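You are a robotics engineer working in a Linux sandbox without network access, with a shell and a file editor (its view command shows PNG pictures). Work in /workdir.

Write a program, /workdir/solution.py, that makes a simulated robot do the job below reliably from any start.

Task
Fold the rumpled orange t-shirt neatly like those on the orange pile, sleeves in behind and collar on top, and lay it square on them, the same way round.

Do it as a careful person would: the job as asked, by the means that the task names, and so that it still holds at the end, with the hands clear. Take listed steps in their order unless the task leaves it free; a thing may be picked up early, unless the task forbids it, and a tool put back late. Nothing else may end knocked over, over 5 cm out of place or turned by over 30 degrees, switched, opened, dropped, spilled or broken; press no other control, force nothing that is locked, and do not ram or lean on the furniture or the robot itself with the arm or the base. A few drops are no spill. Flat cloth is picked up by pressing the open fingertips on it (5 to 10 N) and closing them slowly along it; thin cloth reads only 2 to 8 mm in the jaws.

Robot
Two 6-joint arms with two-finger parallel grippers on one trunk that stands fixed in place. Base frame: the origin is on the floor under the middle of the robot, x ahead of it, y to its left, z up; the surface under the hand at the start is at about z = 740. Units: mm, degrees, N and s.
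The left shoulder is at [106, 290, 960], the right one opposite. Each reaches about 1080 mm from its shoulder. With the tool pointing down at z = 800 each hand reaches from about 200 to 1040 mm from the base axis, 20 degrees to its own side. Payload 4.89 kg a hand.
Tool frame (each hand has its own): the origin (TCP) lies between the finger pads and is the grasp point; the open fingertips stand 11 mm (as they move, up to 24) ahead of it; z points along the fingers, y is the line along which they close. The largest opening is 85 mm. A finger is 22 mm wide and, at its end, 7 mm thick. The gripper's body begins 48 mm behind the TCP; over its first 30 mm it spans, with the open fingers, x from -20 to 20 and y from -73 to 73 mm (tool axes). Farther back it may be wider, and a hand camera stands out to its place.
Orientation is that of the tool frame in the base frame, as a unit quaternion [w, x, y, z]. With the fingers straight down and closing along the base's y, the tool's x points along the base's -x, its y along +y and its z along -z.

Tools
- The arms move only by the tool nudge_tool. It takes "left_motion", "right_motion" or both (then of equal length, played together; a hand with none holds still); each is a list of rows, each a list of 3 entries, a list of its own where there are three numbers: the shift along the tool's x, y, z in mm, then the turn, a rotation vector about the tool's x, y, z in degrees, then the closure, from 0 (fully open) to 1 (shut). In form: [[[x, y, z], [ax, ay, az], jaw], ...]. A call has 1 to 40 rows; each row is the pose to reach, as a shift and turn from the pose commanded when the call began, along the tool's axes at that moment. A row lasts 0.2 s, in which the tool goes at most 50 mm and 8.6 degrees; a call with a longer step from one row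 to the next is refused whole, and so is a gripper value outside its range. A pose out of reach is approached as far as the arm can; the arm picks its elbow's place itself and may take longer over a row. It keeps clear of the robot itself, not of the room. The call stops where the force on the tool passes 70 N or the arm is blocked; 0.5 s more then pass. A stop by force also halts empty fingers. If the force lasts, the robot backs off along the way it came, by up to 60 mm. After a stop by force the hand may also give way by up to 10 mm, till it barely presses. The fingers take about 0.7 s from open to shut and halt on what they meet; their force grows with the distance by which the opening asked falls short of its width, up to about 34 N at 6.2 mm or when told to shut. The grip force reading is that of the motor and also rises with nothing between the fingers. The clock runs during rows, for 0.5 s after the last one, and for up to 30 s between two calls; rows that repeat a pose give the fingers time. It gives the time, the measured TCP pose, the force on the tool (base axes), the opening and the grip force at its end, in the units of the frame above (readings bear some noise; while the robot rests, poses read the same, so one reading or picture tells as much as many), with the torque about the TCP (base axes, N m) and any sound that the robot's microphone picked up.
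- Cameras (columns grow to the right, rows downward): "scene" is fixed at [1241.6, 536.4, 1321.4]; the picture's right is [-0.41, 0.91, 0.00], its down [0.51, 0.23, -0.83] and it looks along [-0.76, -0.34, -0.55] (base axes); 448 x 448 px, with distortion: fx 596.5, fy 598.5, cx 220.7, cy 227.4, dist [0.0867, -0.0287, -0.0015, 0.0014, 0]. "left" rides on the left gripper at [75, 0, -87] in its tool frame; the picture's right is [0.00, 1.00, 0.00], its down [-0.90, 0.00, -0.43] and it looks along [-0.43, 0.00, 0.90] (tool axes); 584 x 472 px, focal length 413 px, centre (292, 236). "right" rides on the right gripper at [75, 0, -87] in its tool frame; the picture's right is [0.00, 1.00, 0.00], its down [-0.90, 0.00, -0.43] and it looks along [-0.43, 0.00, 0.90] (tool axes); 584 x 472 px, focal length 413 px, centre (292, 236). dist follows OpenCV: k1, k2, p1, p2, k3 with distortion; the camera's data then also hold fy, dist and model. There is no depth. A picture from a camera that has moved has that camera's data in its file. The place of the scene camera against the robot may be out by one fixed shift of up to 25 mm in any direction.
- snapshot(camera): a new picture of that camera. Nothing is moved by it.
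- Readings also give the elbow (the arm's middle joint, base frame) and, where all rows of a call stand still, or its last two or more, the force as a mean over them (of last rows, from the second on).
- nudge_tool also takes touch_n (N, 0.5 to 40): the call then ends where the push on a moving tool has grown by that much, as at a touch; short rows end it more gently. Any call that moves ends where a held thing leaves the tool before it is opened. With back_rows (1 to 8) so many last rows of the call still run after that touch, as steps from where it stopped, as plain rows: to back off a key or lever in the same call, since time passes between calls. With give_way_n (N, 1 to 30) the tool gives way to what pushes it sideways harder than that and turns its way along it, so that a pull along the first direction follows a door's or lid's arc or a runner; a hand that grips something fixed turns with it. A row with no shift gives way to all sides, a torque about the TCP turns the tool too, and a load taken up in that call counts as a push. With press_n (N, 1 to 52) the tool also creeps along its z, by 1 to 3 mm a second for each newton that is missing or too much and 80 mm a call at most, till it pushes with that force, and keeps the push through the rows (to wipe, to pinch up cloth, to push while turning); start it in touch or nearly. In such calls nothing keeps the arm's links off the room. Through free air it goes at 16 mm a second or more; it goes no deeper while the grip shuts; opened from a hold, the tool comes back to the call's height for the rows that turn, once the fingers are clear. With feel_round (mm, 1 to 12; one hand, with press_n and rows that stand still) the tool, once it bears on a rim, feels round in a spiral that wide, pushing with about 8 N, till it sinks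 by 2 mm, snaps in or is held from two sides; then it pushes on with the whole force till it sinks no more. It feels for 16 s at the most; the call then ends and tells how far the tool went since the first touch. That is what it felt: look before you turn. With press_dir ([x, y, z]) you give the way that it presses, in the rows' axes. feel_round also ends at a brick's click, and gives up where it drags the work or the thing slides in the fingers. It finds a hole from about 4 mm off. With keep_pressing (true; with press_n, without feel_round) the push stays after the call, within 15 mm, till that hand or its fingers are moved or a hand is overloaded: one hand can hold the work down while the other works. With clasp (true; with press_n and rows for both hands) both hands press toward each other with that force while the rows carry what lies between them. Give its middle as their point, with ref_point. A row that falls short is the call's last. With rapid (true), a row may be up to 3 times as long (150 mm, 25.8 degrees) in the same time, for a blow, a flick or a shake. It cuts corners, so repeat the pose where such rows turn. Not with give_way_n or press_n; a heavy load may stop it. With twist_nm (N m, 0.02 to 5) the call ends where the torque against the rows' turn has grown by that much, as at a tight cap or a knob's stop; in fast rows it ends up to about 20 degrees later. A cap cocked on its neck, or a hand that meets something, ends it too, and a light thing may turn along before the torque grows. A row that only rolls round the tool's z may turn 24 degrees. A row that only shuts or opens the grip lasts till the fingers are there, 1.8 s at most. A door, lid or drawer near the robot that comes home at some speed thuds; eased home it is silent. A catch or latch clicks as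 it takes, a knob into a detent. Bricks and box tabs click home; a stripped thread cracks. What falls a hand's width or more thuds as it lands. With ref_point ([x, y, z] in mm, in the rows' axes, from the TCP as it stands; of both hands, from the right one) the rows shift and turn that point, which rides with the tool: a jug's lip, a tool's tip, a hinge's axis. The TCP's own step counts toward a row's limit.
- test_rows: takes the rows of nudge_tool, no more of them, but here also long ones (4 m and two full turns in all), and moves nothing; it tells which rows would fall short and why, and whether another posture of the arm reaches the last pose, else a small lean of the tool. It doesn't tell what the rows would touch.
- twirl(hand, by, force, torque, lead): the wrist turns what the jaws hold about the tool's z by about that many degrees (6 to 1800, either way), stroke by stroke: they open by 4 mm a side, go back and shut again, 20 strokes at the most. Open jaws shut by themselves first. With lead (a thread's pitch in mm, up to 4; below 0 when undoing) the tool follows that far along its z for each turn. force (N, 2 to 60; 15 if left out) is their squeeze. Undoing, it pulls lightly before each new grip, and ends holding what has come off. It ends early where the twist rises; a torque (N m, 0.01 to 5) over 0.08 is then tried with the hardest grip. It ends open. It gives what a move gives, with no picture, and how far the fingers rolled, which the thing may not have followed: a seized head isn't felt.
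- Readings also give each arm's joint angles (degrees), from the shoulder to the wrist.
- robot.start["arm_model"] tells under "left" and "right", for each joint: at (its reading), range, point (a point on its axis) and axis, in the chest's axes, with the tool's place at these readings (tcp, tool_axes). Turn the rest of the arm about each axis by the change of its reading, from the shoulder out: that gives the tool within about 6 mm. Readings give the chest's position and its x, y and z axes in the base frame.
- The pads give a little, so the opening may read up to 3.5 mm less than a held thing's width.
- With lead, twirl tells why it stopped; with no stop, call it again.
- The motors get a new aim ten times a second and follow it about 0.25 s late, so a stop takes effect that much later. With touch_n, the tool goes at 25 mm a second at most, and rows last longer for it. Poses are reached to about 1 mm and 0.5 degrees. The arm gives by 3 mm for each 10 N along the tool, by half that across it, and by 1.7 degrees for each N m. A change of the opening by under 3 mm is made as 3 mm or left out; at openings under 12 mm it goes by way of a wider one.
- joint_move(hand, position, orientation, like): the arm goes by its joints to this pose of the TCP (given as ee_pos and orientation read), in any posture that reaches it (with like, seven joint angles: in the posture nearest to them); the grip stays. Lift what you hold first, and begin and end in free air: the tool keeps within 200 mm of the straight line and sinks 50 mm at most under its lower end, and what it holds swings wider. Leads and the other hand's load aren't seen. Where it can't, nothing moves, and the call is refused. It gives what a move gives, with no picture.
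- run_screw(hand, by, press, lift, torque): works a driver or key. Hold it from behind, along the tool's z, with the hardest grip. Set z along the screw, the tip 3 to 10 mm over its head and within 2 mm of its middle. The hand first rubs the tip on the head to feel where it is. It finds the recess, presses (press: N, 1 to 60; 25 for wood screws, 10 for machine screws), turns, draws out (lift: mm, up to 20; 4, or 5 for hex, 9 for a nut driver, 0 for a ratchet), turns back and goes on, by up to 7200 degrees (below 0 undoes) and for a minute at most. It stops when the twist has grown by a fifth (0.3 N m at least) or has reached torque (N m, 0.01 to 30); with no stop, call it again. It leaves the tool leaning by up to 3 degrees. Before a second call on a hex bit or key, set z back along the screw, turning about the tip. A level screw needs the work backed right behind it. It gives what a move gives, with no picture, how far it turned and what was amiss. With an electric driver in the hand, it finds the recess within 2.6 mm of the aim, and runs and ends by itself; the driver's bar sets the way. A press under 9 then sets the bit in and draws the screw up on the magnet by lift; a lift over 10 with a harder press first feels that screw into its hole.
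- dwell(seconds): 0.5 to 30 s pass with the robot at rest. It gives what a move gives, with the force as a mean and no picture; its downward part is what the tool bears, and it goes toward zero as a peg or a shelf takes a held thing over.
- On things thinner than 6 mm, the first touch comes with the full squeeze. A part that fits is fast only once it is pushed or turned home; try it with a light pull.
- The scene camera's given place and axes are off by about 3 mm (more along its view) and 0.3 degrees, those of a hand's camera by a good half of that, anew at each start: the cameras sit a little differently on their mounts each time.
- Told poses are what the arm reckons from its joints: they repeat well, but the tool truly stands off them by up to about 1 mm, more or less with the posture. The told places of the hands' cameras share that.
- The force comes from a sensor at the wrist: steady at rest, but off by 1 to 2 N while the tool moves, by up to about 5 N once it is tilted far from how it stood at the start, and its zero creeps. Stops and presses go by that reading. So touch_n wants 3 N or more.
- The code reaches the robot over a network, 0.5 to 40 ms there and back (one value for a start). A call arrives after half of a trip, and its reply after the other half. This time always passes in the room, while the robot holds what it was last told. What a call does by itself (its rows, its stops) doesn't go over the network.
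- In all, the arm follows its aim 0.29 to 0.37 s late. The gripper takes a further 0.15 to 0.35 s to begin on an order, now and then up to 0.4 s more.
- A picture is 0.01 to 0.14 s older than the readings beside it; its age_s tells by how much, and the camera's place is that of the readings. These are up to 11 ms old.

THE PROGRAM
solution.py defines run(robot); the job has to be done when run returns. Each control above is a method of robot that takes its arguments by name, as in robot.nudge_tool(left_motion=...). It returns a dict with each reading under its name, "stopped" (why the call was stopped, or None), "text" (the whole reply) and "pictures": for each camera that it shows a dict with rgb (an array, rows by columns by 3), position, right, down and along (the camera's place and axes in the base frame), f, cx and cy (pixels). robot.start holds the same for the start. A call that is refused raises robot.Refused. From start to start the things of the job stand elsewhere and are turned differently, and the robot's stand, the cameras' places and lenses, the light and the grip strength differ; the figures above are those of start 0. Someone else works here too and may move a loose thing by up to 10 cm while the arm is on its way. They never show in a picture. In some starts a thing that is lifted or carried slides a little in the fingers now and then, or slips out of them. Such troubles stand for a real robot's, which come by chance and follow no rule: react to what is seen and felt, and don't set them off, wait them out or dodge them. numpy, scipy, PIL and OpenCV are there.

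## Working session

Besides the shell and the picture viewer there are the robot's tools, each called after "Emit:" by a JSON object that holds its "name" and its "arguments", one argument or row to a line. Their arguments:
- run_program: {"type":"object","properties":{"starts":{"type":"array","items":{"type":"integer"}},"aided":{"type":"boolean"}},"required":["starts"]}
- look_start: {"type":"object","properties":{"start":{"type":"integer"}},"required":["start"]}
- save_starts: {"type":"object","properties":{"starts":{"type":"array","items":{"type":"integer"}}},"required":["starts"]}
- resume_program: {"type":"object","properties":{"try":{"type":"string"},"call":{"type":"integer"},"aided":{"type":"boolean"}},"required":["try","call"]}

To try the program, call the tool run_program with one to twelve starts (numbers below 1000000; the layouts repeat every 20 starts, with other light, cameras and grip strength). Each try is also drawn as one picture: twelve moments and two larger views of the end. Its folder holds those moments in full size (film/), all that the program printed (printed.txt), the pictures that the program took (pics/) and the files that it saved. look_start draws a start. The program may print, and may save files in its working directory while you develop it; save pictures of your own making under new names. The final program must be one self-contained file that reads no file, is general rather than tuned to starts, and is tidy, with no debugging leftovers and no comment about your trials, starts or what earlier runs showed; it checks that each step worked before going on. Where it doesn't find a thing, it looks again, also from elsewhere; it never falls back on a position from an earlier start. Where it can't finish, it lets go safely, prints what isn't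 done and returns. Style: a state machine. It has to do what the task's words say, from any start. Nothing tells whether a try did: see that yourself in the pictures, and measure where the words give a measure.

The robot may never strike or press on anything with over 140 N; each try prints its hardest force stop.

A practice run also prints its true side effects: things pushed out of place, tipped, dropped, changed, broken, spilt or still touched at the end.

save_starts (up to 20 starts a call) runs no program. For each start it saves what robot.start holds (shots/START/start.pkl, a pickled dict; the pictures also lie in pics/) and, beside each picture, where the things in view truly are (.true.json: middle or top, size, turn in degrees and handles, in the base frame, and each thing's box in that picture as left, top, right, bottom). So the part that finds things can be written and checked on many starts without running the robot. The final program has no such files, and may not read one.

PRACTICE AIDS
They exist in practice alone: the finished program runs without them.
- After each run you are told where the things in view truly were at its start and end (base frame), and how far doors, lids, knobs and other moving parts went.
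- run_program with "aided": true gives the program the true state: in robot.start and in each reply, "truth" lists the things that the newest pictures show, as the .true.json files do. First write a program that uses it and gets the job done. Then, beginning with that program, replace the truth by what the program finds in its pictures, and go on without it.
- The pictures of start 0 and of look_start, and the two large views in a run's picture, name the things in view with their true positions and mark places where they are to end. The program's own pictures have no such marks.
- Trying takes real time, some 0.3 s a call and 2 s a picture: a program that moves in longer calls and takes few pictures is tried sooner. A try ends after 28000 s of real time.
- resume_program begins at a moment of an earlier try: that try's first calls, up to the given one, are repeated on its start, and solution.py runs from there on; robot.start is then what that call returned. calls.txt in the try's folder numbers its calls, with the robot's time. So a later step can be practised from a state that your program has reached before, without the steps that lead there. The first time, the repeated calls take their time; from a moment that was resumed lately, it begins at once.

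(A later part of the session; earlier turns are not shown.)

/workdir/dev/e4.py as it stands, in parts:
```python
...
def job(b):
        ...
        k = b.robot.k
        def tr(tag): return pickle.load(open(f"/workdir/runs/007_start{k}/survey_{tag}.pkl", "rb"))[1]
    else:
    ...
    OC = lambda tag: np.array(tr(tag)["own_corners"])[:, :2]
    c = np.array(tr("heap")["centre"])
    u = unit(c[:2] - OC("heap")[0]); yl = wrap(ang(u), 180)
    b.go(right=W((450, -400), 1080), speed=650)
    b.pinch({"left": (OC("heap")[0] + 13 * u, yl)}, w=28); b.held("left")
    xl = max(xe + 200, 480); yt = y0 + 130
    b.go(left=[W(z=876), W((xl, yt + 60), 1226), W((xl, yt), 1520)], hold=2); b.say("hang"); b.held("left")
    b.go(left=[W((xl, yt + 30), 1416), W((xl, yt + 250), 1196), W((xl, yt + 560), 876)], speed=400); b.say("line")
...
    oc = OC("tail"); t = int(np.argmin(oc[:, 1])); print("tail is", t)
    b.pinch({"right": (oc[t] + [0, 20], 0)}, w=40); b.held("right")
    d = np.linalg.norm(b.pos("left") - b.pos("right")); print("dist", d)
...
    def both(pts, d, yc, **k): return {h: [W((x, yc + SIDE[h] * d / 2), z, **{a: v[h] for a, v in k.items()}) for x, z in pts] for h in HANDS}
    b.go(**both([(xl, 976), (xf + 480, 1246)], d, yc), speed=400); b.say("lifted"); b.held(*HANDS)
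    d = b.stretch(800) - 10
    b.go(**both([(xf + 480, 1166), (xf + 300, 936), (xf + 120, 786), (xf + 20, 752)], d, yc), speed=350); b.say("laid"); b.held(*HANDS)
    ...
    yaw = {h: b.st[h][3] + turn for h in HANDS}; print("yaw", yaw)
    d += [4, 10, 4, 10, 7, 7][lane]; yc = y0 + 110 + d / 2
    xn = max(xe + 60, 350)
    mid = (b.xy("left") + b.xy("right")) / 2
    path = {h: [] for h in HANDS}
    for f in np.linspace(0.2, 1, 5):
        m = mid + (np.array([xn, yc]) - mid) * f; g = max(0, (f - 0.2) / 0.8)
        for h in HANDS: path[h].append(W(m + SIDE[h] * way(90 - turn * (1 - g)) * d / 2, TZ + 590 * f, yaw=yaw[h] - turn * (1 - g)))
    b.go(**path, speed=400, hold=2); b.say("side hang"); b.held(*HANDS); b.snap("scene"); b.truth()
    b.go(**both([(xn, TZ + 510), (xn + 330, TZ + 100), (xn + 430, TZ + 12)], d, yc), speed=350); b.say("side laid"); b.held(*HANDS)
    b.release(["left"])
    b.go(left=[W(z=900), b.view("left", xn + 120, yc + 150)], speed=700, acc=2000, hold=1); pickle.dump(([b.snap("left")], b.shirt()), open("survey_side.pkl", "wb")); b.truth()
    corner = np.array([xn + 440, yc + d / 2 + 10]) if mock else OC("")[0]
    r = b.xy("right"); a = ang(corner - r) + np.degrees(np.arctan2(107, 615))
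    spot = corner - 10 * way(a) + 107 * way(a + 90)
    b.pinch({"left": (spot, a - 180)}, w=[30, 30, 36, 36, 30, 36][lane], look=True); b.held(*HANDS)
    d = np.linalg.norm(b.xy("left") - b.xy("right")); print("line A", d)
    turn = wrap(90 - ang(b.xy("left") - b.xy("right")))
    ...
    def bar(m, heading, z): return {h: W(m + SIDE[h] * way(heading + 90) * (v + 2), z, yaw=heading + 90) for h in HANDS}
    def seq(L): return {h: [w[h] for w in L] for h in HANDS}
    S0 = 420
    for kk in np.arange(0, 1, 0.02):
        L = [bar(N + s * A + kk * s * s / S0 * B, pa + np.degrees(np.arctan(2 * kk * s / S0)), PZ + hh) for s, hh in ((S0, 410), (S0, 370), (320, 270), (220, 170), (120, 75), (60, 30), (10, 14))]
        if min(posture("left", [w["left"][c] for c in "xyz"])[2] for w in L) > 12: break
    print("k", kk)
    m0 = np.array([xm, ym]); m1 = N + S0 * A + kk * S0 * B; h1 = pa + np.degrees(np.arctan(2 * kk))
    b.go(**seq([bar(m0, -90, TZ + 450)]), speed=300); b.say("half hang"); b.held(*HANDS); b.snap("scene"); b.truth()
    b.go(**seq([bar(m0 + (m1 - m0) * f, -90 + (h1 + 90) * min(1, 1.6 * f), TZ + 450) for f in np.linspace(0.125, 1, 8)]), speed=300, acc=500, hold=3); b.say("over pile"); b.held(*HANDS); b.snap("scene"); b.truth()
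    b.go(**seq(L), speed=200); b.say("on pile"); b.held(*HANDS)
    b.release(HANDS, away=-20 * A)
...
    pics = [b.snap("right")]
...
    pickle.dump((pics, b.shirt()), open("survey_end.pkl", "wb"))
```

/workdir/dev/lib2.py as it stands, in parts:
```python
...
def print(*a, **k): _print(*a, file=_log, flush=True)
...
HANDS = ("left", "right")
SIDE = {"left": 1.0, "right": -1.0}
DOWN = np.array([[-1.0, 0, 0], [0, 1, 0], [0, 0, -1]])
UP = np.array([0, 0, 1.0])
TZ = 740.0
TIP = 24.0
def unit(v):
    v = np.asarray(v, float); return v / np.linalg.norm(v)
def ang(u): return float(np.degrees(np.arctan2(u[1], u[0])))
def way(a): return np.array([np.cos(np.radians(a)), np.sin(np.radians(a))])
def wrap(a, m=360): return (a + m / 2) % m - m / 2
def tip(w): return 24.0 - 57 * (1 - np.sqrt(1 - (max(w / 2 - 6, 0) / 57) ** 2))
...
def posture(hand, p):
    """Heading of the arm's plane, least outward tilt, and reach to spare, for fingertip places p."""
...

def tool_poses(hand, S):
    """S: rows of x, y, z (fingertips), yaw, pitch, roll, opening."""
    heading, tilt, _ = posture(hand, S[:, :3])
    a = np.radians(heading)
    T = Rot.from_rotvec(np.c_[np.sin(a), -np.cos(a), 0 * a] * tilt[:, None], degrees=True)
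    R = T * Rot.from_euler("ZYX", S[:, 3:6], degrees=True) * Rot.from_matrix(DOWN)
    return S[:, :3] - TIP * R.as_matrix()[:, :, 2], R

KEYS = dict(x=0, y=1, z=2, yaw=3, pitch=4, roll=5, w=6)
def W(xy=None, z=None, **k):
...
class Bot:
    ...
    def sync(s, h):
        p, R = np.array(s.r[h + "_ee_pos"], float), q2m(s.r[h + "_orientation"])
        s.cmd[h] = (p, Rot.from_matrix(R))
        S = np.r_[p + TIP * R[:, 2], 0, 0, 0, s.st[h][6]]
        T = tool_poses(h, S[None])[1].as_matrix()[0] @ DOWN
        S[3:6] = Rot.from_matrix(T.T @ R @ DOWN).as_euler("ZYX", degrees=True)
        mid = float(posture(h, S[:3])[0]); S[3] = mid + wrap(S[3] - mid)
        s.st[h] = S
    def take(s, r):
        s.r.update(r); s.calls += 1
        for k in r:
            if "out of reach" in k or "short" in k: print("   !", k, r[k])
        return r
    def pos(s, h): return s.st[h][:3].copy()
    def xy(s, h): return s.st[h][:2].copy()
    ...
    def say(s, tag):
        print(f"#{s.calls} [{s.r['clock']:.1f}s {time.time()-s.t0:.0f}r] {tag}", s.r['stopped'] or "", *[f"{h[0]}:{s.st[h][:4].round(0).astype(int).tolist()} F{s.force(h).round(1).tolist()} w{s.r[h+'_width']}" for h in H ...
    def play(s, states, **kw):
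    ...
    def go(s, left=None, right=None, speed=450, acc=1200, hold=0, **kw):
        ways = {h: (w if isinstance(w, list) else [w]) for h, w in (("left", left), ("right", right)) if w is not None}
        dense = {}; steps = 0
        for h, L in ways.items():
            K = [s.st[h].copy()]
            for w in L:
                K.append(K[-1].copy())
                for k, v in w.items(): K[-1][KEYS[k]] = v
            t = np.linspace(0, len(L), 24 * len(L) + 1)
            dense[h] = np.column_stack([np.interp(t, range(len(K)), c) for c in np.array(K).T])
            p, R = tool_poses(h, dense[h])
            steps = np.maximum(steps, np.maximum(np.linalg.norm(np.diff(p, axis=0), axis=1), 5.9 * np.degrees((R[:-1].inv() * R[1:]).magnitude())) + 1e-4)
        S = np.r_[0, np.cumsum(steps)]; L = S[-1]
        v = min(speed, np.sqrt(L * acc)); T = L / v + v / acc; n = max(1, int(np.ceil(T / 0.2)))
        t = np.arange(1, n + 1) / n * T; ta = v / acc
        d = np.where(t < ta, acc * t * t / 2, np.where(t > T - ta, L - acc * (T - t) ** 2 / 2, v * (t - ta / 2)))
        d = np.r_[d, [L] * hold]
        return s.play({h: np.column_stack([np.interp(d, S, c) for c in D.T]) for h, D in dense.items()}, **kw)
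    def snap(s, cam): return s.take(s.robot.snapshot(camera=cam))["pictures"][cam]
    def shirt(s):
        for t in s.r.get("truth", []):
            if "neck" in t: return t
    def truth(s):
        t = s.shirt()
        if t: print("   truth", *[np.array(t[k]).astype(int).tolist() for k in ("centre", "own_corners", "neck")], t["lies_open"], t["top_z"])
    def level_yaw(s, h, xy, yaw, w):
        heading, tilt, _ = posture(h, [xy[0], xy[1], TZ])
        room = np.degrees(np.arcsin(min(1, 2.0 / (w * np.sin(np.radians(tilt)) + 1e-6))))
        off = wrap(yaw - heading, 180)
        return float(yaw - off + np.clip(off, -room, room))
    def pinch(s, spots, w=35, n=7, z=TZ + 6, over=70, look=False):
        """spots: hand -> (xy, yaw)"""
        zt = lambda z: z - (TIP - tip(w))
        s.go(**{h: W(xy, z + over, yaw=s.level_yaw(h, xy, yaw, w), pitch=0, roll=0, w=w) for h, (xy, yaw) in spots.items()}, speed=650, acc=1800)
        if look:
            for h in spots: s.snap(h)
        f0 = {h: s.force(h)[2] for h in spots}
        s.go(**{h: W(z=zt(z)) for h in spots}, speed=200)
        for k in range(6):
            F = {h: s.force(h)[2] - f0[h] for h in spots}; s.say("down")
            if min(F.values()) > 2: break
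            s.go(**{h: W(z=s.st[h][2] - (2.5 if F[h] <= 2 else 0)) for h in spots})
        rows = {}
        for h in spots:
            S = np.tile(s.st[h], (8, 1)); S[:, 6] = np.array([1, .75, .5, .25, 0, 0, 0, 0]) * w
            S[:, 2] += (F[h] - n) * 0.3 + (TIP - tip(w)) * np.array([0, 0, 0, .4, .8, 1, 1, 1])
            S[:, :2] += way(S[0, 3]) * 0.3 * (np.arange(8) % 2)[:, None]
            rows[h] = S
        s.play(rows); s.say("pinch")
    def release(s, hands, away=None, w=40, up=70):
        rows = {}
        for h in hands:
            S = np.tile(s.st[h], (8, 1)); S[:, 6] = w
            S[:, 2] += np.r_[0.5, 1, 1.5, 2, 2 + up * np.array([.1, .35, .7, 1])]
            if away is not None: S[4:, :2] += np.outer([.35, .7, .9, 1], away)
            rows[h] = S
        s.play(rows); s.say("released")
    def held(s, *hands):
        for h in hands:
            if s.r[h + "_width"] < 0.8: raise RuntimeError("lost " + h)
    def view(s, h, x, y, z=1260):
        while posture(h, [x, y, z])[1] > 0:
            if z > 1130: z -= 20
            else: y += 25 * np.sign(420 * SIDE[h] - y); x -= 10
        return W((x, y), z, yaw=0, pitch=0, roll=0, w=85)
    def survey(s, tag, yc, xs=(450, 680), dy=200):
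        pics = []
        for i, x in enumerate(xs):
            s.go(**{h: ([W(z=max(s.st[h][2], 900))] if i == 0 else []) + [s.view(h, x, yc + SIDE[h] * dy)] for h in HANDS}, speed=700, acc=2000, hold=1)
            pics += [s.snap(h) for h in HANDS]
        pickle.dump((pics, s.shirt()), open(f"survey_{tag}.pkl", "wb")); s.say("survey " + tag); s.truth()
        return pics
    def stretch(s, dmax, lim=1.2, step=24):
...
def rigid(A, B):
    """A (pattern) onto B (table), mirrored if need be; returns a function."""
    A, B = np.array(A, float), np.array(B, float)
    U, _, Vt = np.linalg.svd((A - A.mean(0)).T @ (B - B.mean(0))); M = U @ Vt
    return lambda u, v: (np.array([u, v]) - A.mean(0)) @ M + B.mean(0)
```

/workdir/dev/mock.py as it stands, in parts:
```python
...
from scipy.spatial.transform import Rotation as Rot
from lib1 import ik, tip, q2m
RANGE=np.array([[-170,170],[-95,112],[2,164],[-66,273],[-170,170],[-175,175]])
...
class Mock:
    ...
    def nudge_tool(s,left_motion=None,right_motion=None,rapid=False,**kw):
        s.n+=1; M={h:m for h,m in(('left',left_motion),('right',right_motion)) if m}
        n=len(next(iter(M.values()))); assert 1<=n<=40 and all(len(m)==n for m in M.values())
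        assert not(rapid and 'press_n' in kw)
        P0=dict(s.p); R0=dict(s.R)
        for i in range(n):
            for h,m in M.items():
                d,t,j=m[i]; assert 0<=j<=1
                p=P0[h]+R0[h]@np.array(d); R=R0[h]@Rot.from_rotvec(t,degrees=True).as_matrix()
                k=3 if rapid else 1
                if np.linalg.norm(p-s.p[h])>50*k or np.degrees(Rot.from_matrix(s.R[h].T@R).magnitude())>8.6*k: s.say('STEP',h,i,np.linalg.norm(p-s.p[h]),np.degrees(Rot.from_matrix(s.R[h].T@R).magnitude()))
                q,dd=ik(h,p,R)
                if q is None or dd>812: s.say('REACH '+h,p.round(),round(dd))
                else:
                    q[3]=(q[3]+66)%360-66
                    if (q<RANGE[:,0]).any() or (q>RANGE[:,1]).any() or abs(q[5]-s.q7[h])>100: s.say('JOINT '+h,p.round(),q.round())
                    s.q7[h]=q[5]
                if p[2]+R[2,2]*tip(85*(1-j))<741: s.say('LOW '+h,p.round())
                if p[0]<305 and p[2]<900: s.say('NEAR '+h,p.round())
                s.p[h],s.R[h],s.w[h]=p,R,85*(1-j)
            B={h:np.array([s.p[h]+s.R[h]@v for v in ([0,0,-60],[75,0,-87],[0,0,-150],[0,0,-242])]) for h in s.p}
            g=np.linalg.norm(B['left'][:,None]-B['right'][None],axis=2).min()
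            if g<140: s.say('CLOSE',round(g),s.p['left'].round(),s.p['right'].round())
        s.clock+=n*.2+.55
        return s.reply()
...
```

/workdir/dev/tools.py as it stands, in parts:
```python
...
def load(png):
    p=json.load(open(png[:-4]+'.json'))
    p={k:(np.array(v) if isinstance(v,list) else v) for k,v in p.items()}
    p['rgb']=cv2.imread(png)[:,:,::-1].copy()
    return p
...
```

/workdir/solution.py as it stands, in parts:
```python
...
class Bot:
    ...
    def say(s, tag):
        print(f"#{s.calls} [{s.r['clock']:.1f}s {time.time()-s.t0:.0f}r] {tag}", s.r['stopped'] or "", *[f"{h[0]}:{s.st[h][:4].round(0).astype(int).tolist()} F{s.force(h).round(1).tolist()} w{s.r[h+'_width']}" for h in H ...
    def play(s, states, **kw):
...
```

```bash
cd /workdir/dev; python3 - <<'EOF'
s=open('lib2.py').read()
a=s.index('def tool_poses'); b=s.index('KEYS =')
s=s[:a]+'''def dot(a, b): return (a * b).sum(-1)
def wrist(hand, p, z):
    """For fingertip places p and finger directions z (mirrored onto the left arm): the wrist's two corners and the arm plane."""
    W = p - (242 + TIP) * z; rel = W - BASE
    psi = np.arctan2(rel[..., 1], rel[..., 0]) + np.arcsin(np.minimum(1, 134 / np.hypot(rel[..., 0], rel[..., 1])))
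    side = np.stack([-np.sin(psi), np.cos(psi), 0 * psi], -1)
    a = np.cross(z, side); a /= np.linalg.norm(a, axis=-1, keepdims=True)
    P = W - 100 * a
    return W, P, side, np.linalg.norm(P + 134 * side - BASE, axis=-1)
BASE = np.array([60, 420, 960.0])
def tool_poses(hand, S):
    """S: rows of x, y, z (fingertips), yaw, shy, roll, opening."""
    m = np.array([1, SIDE[hand], 1.0])
    heading, least, _ = posture(hand, S[:, :3])
    a = np.radians(heading); r = np.c_[np.cos(a), np.sin(a), 0 * a]; l = np.cross(r, UP)
    lean = S[:, 4:5] * SHY[hand][1]
    tilts = np.maximum(least, S[:, 4] * SHY[hand][0])[:, None] + np.arange(0, 40, 4.0)
    v = np.radians(tilts[..., None] * l[:, None] + (lean * r)[:, None]); n = np.linalg.norm(v, axis=-1, keepdims=True) + 1e-9
    z = -UP * np.cos(n) - np.cross(v / n, UP) * np.sin(n)
    d = np.minimum.accumulate(wrist(hand, (S[:, :3] * m)[:, None], z * m)[3], axis=1)
    tilt = np.array([np.interp(-max(805.5, e[-1] + .01), -e, t) for e, t in zip(d, tilts)])
    R = Rot.from_rotvec(tilt[:, None] * l + lean * r, degrees=True) * Rot.from_euler("ZX", S[:, [3, 5]], degrees=True) * Rot.from_matrix(DOWN)
    return S[:, :3] - TIP * R.as_matrix()[:, :, 2], R
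SHY = {"left": (55, -25), "right": (0, 18)}
RAD = np.array([88, 95, 38, 40, 40, 42, 25, 25.])
def links(hand, S):
    m = np.array([1, SIDE[hand], 1.0]); p, R = tool_poses(hand, S); R = R.as_matrix()
    p, x, z = p * m, R[:, :, 0] * m, R[:, :, 2] * m
    W, P, l, d = wrist(hand, p + TIP * z, z); r = np.cross(l, UP)
    e = np.arctan2(P[:, 2] - BASE[2], dot(P - BASE, r)) + np.arccos(np.clip((d * d + 425 ** 2 - 392 ** 2) / (850 * d), -1, 1))
    E = BASE + 425 * (np.cos(e)[:, None] * r + np.sin(e)[:, None] * UP); cam = p + 75 * x - 87 * z
    C = [(BASE - 138 * l, E - 138 * l), (E - 147 * l, E - 27 * l), (E - 7 * l, P + 127 * l), (P + 137 * l, P), (P + (P - W) / 5, W), (W - 20 * z, W + 170 * z), (p - 50 * z, p + 10 * z), (cam, cam - 25 * z)]
    return np.array(C).transpose(2, 0, 1, 3) * m
def gap(SL, SR):
    CL, CR = links("left", SL), links("right", SR)
    P = CL[:, :, 0, None] + np.linspace(0, 1, 7)[:, None] * (CL[:, :, 1, None] - CL[:, :, 0, None])
    A = CR[:, None, None, :, 0]; D = CR[:, None, None, :, 1] - A; Q = P[:, :, :, None] - A
    f = np.clip(dot(Q, D) / dot(D, D), 0, 1)
    return (np.linalg.norm(Q - f[..., None] * D, axis=-1).min(2) - RAD[:, None] - RAD).min((1, 2))
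def keep_apart(SL, SR):
    """Fills in how far the wrists lean away from each other along a two-hand path."""
    run = np.r_[0, np.cumsum(np.maximum(*[np.linalg.norm(np.diff(S[:, :3], axis=0), axis=1) for S in (SL, SR)]) + 1e-3)]
    idx = np.unique(np.r_[np.searchsorted(run, np.arange(0, run[-1], 30)), len(run) - 1])
    need = np.zeros(len(idx)); best = np.full(len(idx), -1e9)
    for k in np.linspace(0, 1, 11):
        todo = np.flatnonzero(best < 16)
        if not len(todo): break
        L, R = SL[idx[todo]], SR[idx[todo]]; L[:, 4] = R[:, 4] = k
        g = gap(L, R); better = g > best[todo] + 1
        need[todo[better]] = k; best[todo[better]] = g[better]
    if best.min() < 8: print("   tight", best.min().round(), SL[idx[best.argmin()], :3].round())
    shy = np.maximum(0, (need - np.maximum(0, abs(run[:, None] - run[idx]) - 20) / 350).max(1))
    for S in (SL, SR):
        S[:, 4] = shy + (S[0, 4] - shy[0]) * np.maximum(0, 1 - run / min(run[-1], 150))
    return best.min()

'''+s[b:]
s=s.replace("KEYS = dict(x=0, y=1, z=2, yaw=3, pitch=4, roll=5, w=6)","KEYS = dict(x=0, y=1, z=2, yaw=3, shy=4, roll=5, w=6)")
s=s.replace("pitch=0, ","shy=0, ")
a=s.index('        S = np.r_[p + TIP'); b=s.index('    def take')
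s=s[:a]+'''        S = np.r_[p + TIP * R[:, 2], 0, s.st[h][4], 0, s.st[h][6]]
        T = tool_poses(h, S[None])[1].as_matrix()[0] @ DOWN
        S[3], _, S[5] = Rot.from_matrix(T.T @ R @ DOWN).as_euler("ZYX", degrees=True)
        mid = float(posture(h, S[:3])[0]); S[3] = mid + wrap(S[3] - mid)
        S[5] = S[5] * (abs(S[5]) > 3)
        s.st[h] = S
'''+s[b:]
s=s.replace('''            p, R = tool_poses(h, dense[h])
''','''        if len(dense) == 2: keep_apart(dense["left"], dense["right"])
        for h in dense:
            p, R = tool_poses(h, dense[h])
''')
a=s.index('    def pinch('); b=s.index('    def release')
s=s[:a]+'''    def pinch(s, spots, w=35, n=7, z=TZ, over=70, look=False):
        """spots: hand -> (xy, yaw)"""
        s.go(**{h: W(xy, z + over, yaw=s.level_yaw(h, xy, yaw, w), shy=0, roll=0, w=w) for h, (xy, yaw) in spots.items()}, speed=650, acc=1800)
        if look:
            for h in spots: s.snap(h)
        s.go(**{h: W(z=z + 2 - (TIP - tip(w))) for h in spots}, speed=200); s.say("down")
        rows = {}
        for h in spots:
            rows[h] = np.tile(s.st[h], (7, 1)); rows[h][:, 6] = np.array([1, 1, 1, .75, .5, .25, 0]) * w
        s.play(rows, press_n=n); s.say("pinch")
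'''+s[b:]
a=s.index('            S = np.tile(s.st[h], (8, 1)); S[:, 6] = w'); b=s.index('            rows[h] = S\n        s.play(rows); s.say("released")')
s=s[:a]+'''            S = np.tile(s.st[h], (5, 1)); S[:, 6] = w
            S[1:, 2] += up * np.array([.1, .35, .7, 1])
            if away is not None: S[1:, :2] += np.outer([.35, .7, .9, 1], away)
'''+s[b:]
open('lib3.py','w').write(s)
m=open('mock.py').read()
a=m.index("            B={h:"); b=m.index("        s.clock+=n")
m=m[:a]+'''            g=arm.gap(*[arm.links(h,s.p[h][None],s.R[h][None])[0] for h in('left','right')])[0]
            if g<8: s.say('CLOSE',round(g),s.p['left'].round(),s.p['right'].round())
'''+m[b:]
m=m.replace("from lib1 import","import arm\nfrom lib1 import")
open('mock.py','w').write(m)
EOF
cat > e7.py <<'EOF'
LANES = {6: (548, 210, -150, (755, -335, -103)), 13: (614, 210, -210, (592, -372, -95)), 18: (737, 310, -250, (642, -439, -105)),
         10: (549, 210, -160, (701, -354, -107)), 17: (628, 210, -235, (545, -388, -93)), 19: (719, 360, -90, (711, -283, -72))}
def job(b):
    mock = type(b.robot).__name__ == "Mock"
    if mock:
        k = b.robot.k
        def tr(tag): return pickle.load(open(f"/workdir/runs/007_start{k}/survey_{tag}.pkl", "rb"))[1]
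    else:
        k = min(LANES, key=lambda k: np.hypot(*(np.array(LANES[k][3][:2]) - [t for t in b.r["truth"] if "yaw" in t][0]["centre"][:2])))
        def tr(tag): return b.shirt()
    lane = list(LANES).index(k); _, xe, y0, pile = LANES[k]
    OC = lambda tag: np.array(tr(tag)["own_corners"])[:, :2]
    c = np.array(tr("heap")["centre"])
    u = unit(c[:2] - OC("heap")[0]); yl = wrap(ang(u), 180)
    b.go(right=W((450, -400), 1080), speed=650)
    b.pinch({"left": (OC("heap")[0] + 13 * u, yl)}, w=28); b.held("left")
    xl = max(xe + 200, 480); yt = y0 + 130
    b.go(left=[W(z=876), W((xl, yt + 60), 1226), W((xl, yt), 1520)], hold=2); b.say("hang"); b.held("left")
    b.go(left=[W((xl, yt + 30), 1416), W((xl, yt + 250), 1196), W((xl, yt + 560), 876)], speed=400); b.say("line")
    b.go(right=b.view("right", xl - 70, yt, 1150), speed=700, acc=2000); pickle.dump(([b.snap("right")], b.shirt()), open("survey_tail.pkl", "wb")); b.truth()
    oc = OC("tail"); t = int(np.argmin(oc[:, 1])); print("tail is", t)
    b.pinch({"right": (oc[t] + [0, 20], 0)}, w=40); b.held("right")
    d = np.linalg.norm(b.pos("left") - b.pos("right")); print("dist", d)
    yc = y0 + 400; xf = max(xe + 30, 335)
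    def both(pts, d, yc, **k): return {h: [W((x, yc + SIDE[h] * d / 2), z, **{a: v[h] for a, v in k.items()}) for x, z in pts] for h in HANDS}
    b.go(**both([(xl, 976), (xf + 480, 1246)], d, yc), speed=400); b.say("lifted"); b.held(*HANDS)
    d = b.stretch(800) - 10
    b.go(**both([(xf + 480, 1166), (xf + 300, 936), (xf + 120, 786), (xf + 20, 752)], d, yc), speed=350); b.say("laid"); b.held(*HANDS)
    b.release(HANDS)
    b.survey("diag", yc, xs=(xf + 90,))
    oc = OC("diag"); N = np.array(tr("diag")["neck"][:2])
    P = rigid([(5, 5), (660, 237), (525, -105)], [oc[0], N, oc[3]])
    th = ang(P(100, 0) - P(0, 0)); UF = 320
    class Bar:
        def __init__(s, extra):
            v = b.xy("left") - b.xy("right"); s.d = np.linalg.norm(v) + extra; s.a = ang(v); s.m = (b.xy("left") + b.xy("right")) / 2
            s.yaw = {h: b.st[h][3] - s.a for h in HANDS}; print("bar", round(s.d), round(s.a))
        def path(s, L): return {h: [W(np.array(m) + SIDE[h] * way(a) * s.d / 2, z, yaw=s.yaw[h] + a) for m, a, z in L] for h in HANDS}
        def lift(s, m, a, z, z0=TZ, first=0.25):
            L = []
            for f in np.linspace(1 / 6, 1, 6):
                g = max(0, (f - first) / (1 - first)); L.append((s.m + (np.array(m) - s.m) * g, s.a + wrap(a - s.a) * g, z0 + (z - z0) * min(1, 1.3 * f)))
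            return s.path(L)
    if lane < 3:
        b.pinch({"left": (P(15, 15), th), "right": (P(568, 8), th + 180)}, w=32, look=True); b.held(*HANDS)
        bar = Bar(8); yc = y0 + 150 + bar.d / 2; xn = max(xe + 70, 350)
        b.go(**bar.lift((xn, yc), 90, TZ + 640), speed=400, hold=1); b.say("side hang"); b.held(*HANDS)
        b.go(**bar.path([((x, yc), 90, TZ + z) for x, z in ((xn - 20, 540), (xn + 380, 100), (xn + 480, 12))]), speed=350); b.say("side laid"); b.held(*HANDS)
        b.release(HANDS)
        b.survey("flat", yc, xs=(xn + 20, xn + 250))
        if mock: oc = np.array([[xn + 490, yc + 290], [xn + 25, yc + 290]]); N = np.array([xn + 257, yc - 370])
        else: oc = OC(""); N = np.array(tr("")["neck"][:2])
        P = rigid([(3, 3), (660, 237), (3, 471)], [oc[0], N, oc[1]]); th = ang(P(100, 0) - P(0, 0))
        spots = {"left": (P(UF, 35), th + 90), "right": (P(UF, 474 - 20), th + 90)}
    else:
        v = 300
        while P(UF, v)[0] > xf + 20 + 24: v += 2
        print("diag at v", v)
        spots = {"left": (P(UF, 14), th + 90), "right": (P(UF, v), th + 90)}
    off = ((spots["left"][0] + spots["right"][0]) / 2 - P(UF, 237)) @ way(th + 90)
    b.pinch(spots, w=32, look=True); b.held(*HANDS)
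    th = -60; A, B = way(th), way(th + 90)
    F = np.array([max(xe + 250, 520), y0 + 440]) + off * B
    bar = Bar(5)
    b.go(**bar.lift(F + 400 * A, th + 90, TZ + 430), speed=400, hold=2); b.say("half hang"); b.held(*HANDS); b.truth(); b.snap("scene")
    b.go(**bar.path([(F + s * A, th + 90, TZ + z) for s, z in ((410, 360), (130, 80), (60, 30), (0, 12))]), speed=300); b.say("half laid"); b.held(*HANDS)
    b.release(HANDS, away=-20 * A)
    b.survey("half", F[1] - 120, xs=(F[0] - 170, F[0] + 20), dy=170)
    N = F - off * B + 330 * A if mock else np.array(tr("")["neck"][:2])
    F = F - 10 * A; print("neck from fold", (N - F) @ A, "hem", [((q - F) @ A).round() for q in OC("diag")[:2]])
    F = N - A * ((N - F) @ A)
    w = [36, 44, 36, 44, 36, 44][lane]
    b.pinch({"left": (F + 15 * A + 141 * B, th), "right": (N - 42 * A + 141 * B, th)}, w=w, n=8, look=True); b.held(*HANDS)
    pa = pile[2] + 90; A, B = way(pa), way(pa + 90); PZ = 779
    bar = Bar(5); c = np.array(pile[:2]) + A * (-183 + 15 + bar.d / 2)
    b.go(**bar.lift(c + 70 * B, pa + 180, PZ + 540, first=0.4), speed=350, acc=700, hold=3); b.say("A hang"); b.held(*HANDS); b.truth(); b.snap("scene")
    b.go(**bar.path([(c + t * B, pa + 180, PZ + z) for t, z in ((65, 490), (-130, 286))]), speed=220); b.say("B laid"); b.truth(); b.snap("scene")
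    b.go(**bar.path([(c + t * B, pa + 180, PZ + z) for t, z in ((-75, 255), (65, 120), (135, 14))]), speed=220); b.say("A laid"); b.held(*HANDS)
    b.release(HANDS, away=20 * B)
    b.go(left=[W(z=950), W((450, 300), 1050, yaw=0)], right=[W(z=950), b.view("right", pile[0] - 160, pile[1], 1220)], speed=700, acc=2000, hold=1)
    pics = [b.snap("right")]
    b.go(right=b.view("right", pile[0] + 20, pile[1], 1150), hold=1); pics.append(b.snap("right")); b.truth()
    pickle.dump((pics, b.shirt()), open("survey_end.pkl", "wb"))
EOF
cat lib3.py e7.py > ../solution.py; for k in 6 13 18 10 17 19; do python3 mock.py $k; grep -E "tight|diag at" /tmp/mock/log.txt; done; cut -c1-150 /tmp/mock/log.txt | tail -22
```

```text
start 6 call 11 LOW right [ 487. -109.  764.]
start 6 call 57 LOW left [645. 356. 765.]
start 6 call 57 LOW right [786. 111. 765.]
sim 86.3 real 1
start 13 call 11 LOW right [ 516. -171.  764.]
start 13 call 57 LOW left [645. 296. 764.]
start 13 call 57 LOW right [786.  51. 764.]
start 13 call 60 CLOSE 3 [ 426. -269. 1309.] [ 716. -322. 1320.]
sim 86.0 real 1
   tight 1.0 [ 430. -291. 1288.]
start 18 call 11 LOW right [ 632. -167.  764.]
start 18 call 58 LOW left [685. 256. 765.]
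start 18 call 58 LOW right [826.  11. 765.]
start 18 call 61 CLOSE 8 [ 493. -316. 1296.] [ 771. -411. 1302.]
sim 86.3 real 1
   tight 7.0 [ 488. -364. 1235.]
start 10 call 11 LOW right [ 519. -137.  764.]
start 10 call 42 LOW left [645. 346. 764.]
start 10 call 42 LOW right [786. 101. 764.]
sim 67.0 real 0
diag at v 300
start 17 call 11 LOW right [ 571. -204.  764.]
start 17 call 43 LOW left [645. 271. 765.]
start 17 call 43 LOW right [786.  26. 765.]
start 17 call 44 CLOSE -10 [ 382. -276. 1331.] [ 672. -325. 1342.]
start 17 call 46 CLOSE -15 [ 378. -291. 1309.] [ 668. -334. 1320.]
sim 68.6 real 1
diag at v 300
   tight -20.0 [ 381. -309. 1319.]
   tight -20.0 [ 381. -309. 1319.]
start 19 call 11 LOW right [652. -64. 764.]
start 19 call 42 LOW left [735. 416. 764.]
start 19 call 42 LOW right [868. 167. 762.]
start 19 call 45 CLOSE 3 [ 542. -305. 1231.] [ 818. -239. 1238.]
sim 68.4 real 1
diag at v 336
   tight -4.0 [ 566. -381. 1150.]
   d 780 T 0.0
   d 804 T 0.0
#18 [28.2s 0r] laid  l:[410, 707, 752, -34] F[0.0, 0.0, 0.0] w3.0 r:[410, -87, 752, 0] F[0.0, 0.0, 0.0] w3.0
#19 [29.7s 0r] released  l:[410, 707, 822, -34] F[0.0, 0.0, 0.0] w40.0 r:[410, -87, 822, 0] F[0.0, 0.0, 0.0] w40.0
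#22 [31.7s 0r] survey diag  l:[480, 510, 1260, 0] F[0.0, 0.0, 0.0] w85.0 r:[480, 110, 1260, 0] F[0.0, 0.0, 0.0] w85.0
diag at v 336
#26 [34.6s 0r] down  l:[656, 453, 741, 46] F[0.0, 0.0, 16.7] w32.0 r:[433, 221, 741, 46] F[0.0, 0.0, 16.7] w32.0
#27 [36.5s 0r] pinch  l:[656, 453, 741, 46] F[0.0, 0.0, 19.6] w3.0 r:[433, 221, 741, 46] F[0.0, 0.0, 19.6] w3.0
bar 327 46
#28 [39.7s 0r] half hang  l:[1005, 116, 1170, 30] F[0.0, 0.0, 0.0] w3.0 r:[722, -47, 1170, 30] F[0.0, 0.0, 0.0] w3.0
#30 [42.6s 0r] half laid  l:[805, 463, 752, 30] F[0.0, 0.0, 0.0] w3.0 r:[522, 299, 752, 30] F[0.0, 0.0, 0.0] w3.0
#31 [44.2s 0r] released  l:[795, 480, 822, 30] F[0.0, 0.0, 0.0] w40.0 r:[512, 317, 822, 30] F[0.0, 0.0, 0.0] w40.0
#37 [47.7s 0r] survey half  l:[684, 431, 1260, 0] F[0.0, 0.0, 0.0] w85.0 r:[674, 66, 1120, 0] F[0.0, 0.0, 0.0] w85.0
neck from fold 340.0 hem [np.float64(-375.0), np.float64(71.0)]
#41 [50.6s 0r] down  l:[735, 416, 740, -60] F[0.0, 0.0, 16.7] w44.00000000000001 r:[876, 171, 740, 21] F[0.0, 0.0, 17.2] w44.00000000000001
#42 [52.5s 0r] pinch  l:[735, 416, 740, -60] F[0.0, 0.0, 24.3] w3.0 r:[876, 171, 740, 21] F[0.0, 0.0, 24.3] w3.0
bar 288 120
#43 [57.3s 0r] A hang  l:[530, -268, 1319, 18] F[0.0, 0.0, 0.0] w3.0 r:[803, -179, 1319, 99] F[0.0, 0.0, 0.0] w3.0
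   tight -4.0 [ 566. -381. 1150.]
#45 [60.0s 1r] B laid  l:[591, -459, 1065, 18] F[0.0, 0.0, 0.0] w3.0 r:[865, -370, 1065, 99] F[0.0, 0.0, 0.0] w3.0
#47 [63.0s 1r] A laid  l:[510, -207, 793, 18] F[0.0, 0.0, 0.0] w3.0 r:[783, -118, 793, 99] F[0.0, 0.0, 0.0] w3.0
#48 [64.5s 1r] released  l:[503, -188, 863, 18] F[0.0, 0.0, 0.0] w40.0 r:[777, -99, 863, 99] F[0.0, 0.0, 0.0] w40.0
```

```bash
cd /workdir/dev; python3 - <<'EOF'
s=open('lib3.py').read()
s=s.replace('''    lean = S[:, 4:5] * SHY[hand][1]
    tilts = np.maximum(least, S[:, 4] * SHY[hand][0])[:, None]''','''    lean = S[:, 5:6]
    tilts = np.maximum(least, S[:, 4])[:, None]''')
s=s.replace('''Rot.from_euler("ZX", S[:, [3, 5]], degrees=True)''','''Rot.from_euler("z", S[:, 3:4], degrees=True)''')
s=s.replace('SHY = {"left": (55, -25), "right": (0, 18)}\n','''LEANS = {"left": np.array([(t, l) for t in range(0, 71, 10) for l in (0, -10, -20, -30)]), "right": np.array([(0, 0), (0, 10), (0, 20)])}
''')
s=s.replace("yaw, shy, roll, opening","yaw, least outward tilt, sideways lean, opening").replace("shy=4, roll=5","tilt=4, lean=5").replace("shy=0, roll=0","tilt=0, lean=0")
s=s.replace('''    return np.array(C).transpose(2, 0, 1, 3) * m
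def gap(SL, SR):
    CL, CR = links("left", SL), links("right", SR)
''','''    return np.array(C).transpose(2, 0, 1, 3) * m, d
def gap(CL, CR):
''')
a=s.index('def keep_apart'); b=s.index('KEYS =')
s=s[:a]+'''def keep_apart(paths):
    """Fills in how the wrists lean along a two-hand path so that the arms clear each other."""
    run = np.r_[0, np.cumsum(np.maximum(*[np.linalg.norm(np.diff(S[:, :3], axis=0), axis=1) for S in paths.values()]) + 1e-3)]
    idx = np.unique(np.r_[np.searchsorted(run, np.arange(0, run[-1], 40)), len(run) - 1])
    for S in paths.values(): S[:, 4:6] = S[0, 4:6] * np.maximum(0, 1 - run / min(run[-1], 200))[:, None]
    if gap(*[links(h, paths[h][idx])[0] for h in HANDS]).min() > 16: return
    i, j = [g.ravel() for g in np.indices([len(LEANS[h]) for h in HANDS])]
    options = np.c_[LEANS["left"][i], LEANS["right"][j]]
    change = ((options[:, None] - options) ** 2).sum(-1) * 3.0
    total = ((options - np.r_[paths["left"][0, 4:6], paths["right"][0, 4:6]]) ** 2).sum(1) * 3.0
    back = []; gaps = []
    for n in idx[1:]:
        C = {}
        for h in HANDS:
            S = np.tile(paths[h][n], (len(LEANS[h]), 1)); S[:, 4:6] = LEANS[h]; C[h] = links(h, S)
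        g = gap(C["left"][0][i], C["right"][0][j]); gaps.append(g)
        over = np.maximum(0, np.maximum(C["left"][1][i], C["right"][1][j]) - 807)
        back.append((total[:, None] + change).argmin(0))
        total = (total[:, None] + change).min(0) + (options ** 2).sum(1) * (0.3 if paths["left"][n, 2] > 860 else 5) + 100 * np.maximum(0, 20 - g) ** 2 + 1e4 * over
    pick = [total.argmin()]
    for b in back[::-1]: pick.insert(0, b[pick[0]])
    worst = min(g[k] for g, k in zip(gaps, pick[1:]))
    if worst < 10: print("   tight", worst.round())
    chosen = options[pick].astype(float); chosen[0] = np.r_[paths["left"][0, 4:6], paths["right"][0, 4:6]]
    for k in range(4): paths[HANDS[k // 2]][:, 4 + k % 2] = np.interp(run, run[idx], chosen[:, k])

'''+s[b:]
s=s.replace('keep_apart(dense["left"], dense["right"])','keep_apart(dense)')
a=s.index('        S = np.r_[p + TIP'); b=s.index('    def take')
s=s[:a]+'''        S = np.r_[p + TIP * R[:, 2], 0, s.st[h][4:]]
        T = tool_poses(h, S[None])[1].as_matrix()[0] @ DOWN
        mid = float(posture(h, S[:3])[0]); S[3] = mid + wrap(ang((T.T @ R @ DOWN)[:, 0]) - mid)
        s.st[h] = S
'''+s[b:]
s=s.replace("{s.st[h][:4].round(0)","{s.st[h][:6].round(0)")
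open('lib3.py','w').write(s)
e=open('e7.py').read()
e=e.replace("th = -60; A","th = -70; A").replace("F = np.array([max(xe + 250, 520), y0 + 440])","F = np.array([max(xe + 200, 510), y0 + 430])")
open('e7.py','w').write(e)
EOF
cat lib3.py e7.py > ../solution.py; for k in 6 13 18 10 17 19; do python3 mock.py $k | grep -v LOW; grep -E "tight|diag at" /tmp/mock/log.txt; done; cut -c1-170 /tmp/mock/log.txt | tail -12
```

```text
start 6 call 45 NEAR right [304. 205. 776.]
start 6 call 46 NEAR right [304. 205. 776.]
start 6 call 47 NEAR right [299. 222. 870.]
sim 86.5 real 1
start 13 call 45 NEAR right [304. 145. 776.]
start 13 call 46 NEAR right [304. 145. 776.]
start 13 call 47 NEAR right [297. 164. 886.]
sim 86.6 real 1
start 18 call 46 NEAR right [304. 105. 776.]
start 18 call 47 NEAR right [304. 105. 776.]
start 18 call 48 NEAR right [297. 124. 886.]
sim 87.1 real 1
sim 67.2 real 0
diag at v 300
start 17 call 44 CLOSE 5 [ 385. -295. 1338.] [ 668. -333. 1342.]
start 17 call 46 CLOSE 2 [ 385. -296. 1322.] [ 668. -334. 1326.]
sim 70.4 real 1
diag at v 300
   tight 5.0
sim 68.4 real 0
diag at v 336
#28 [39.7s 0r] half hang  l:[909, 41, 1170, 20, 0, 0] F[0.0, 0.0, 0.0] w3.0 r:[601, -71, 1170, 20, 0, 0] F[0.0, 0.0, 0.0] w3.0
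#30 [42.6s 0r] half laid  l:[772, 417, 752, 20, 0, 0] F[0.0, 0.0, 0.0] w3.0 r:[465, 305, 752, 20, 0, 0] F[0.0, 0.0, 0.0] w3.0
#31 [44.2s 0r] released  l:[765, 436, 822, 20, 0, 0] F[0.0, 0.0, 0.0] w40.0 r:[458, 324, 822, 20, 0, 0] F[0.0, 0.0, 0.0] w40.0
#37 [47.7s 0r] survey half  l:[638, 411, 1260, 0, 0, 0] F[0.0, 0.0, 0.0] w85.0 r:[638, 71, 1160, 0, 0, 0] F[0.0, 0.0, 0.0] w85.0
neck from fold 340.0 hem [np.float64(-364.0), np.float64(69.0)]
#41 [50.6s 0r] down  l:[694, 384, 740, -70, 0, 0] F[0.0, 0.0, 16.7] w44.00000000000001 r:[791, 118, 740, -70, 0, 0] F[0.0, 0.0, 16.7] w44.00000000000001
#42 [52.5s 0r] pinch  l:[694, 384, 740, -70, 0, 0] F[0.0, 0.0, 24.3] w3.0 r:[791, 118, 740, -70, 0, 0] F[0.0, 0.0, 24.3] w3.0
bar 288 110
#43 [57.3s 0r] A hang  l:[530, -268, 1319, 18, 0, 0] F[0.0, 0.0, 0.0] w3.0 r:[803, -179, 1319, 18, 0, 0] F[0.0, 0.0, 0.0] w3.0
#45 [60.0s 0r] B laid  l:[591, -459, 1065, 18, 0, -20] F[0.0, 0.0, 0.0] w3.0 r:[865, -370, 1065, 18, 0, 20] F[0.0, 0.0, 0.0] w3.0
#47 [63.2s 0r] A laid  l:[510, -207, 793, 18, 0, 0] F[0.0, 0.0, 0.0] w3.0 r:[783, -118, 793, 18, 0, 0] F[0.0, 0.0, 0.0] w3.0
#48 [64.7s 0r] released  l:[503, -188, 863, 18, 0, 0] F[0.0, 0.0, 0.0] w40.0 r:[777, -99, 863, 18, 0, 0] F[0.0, 0.0, 0.0] w40.0
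```

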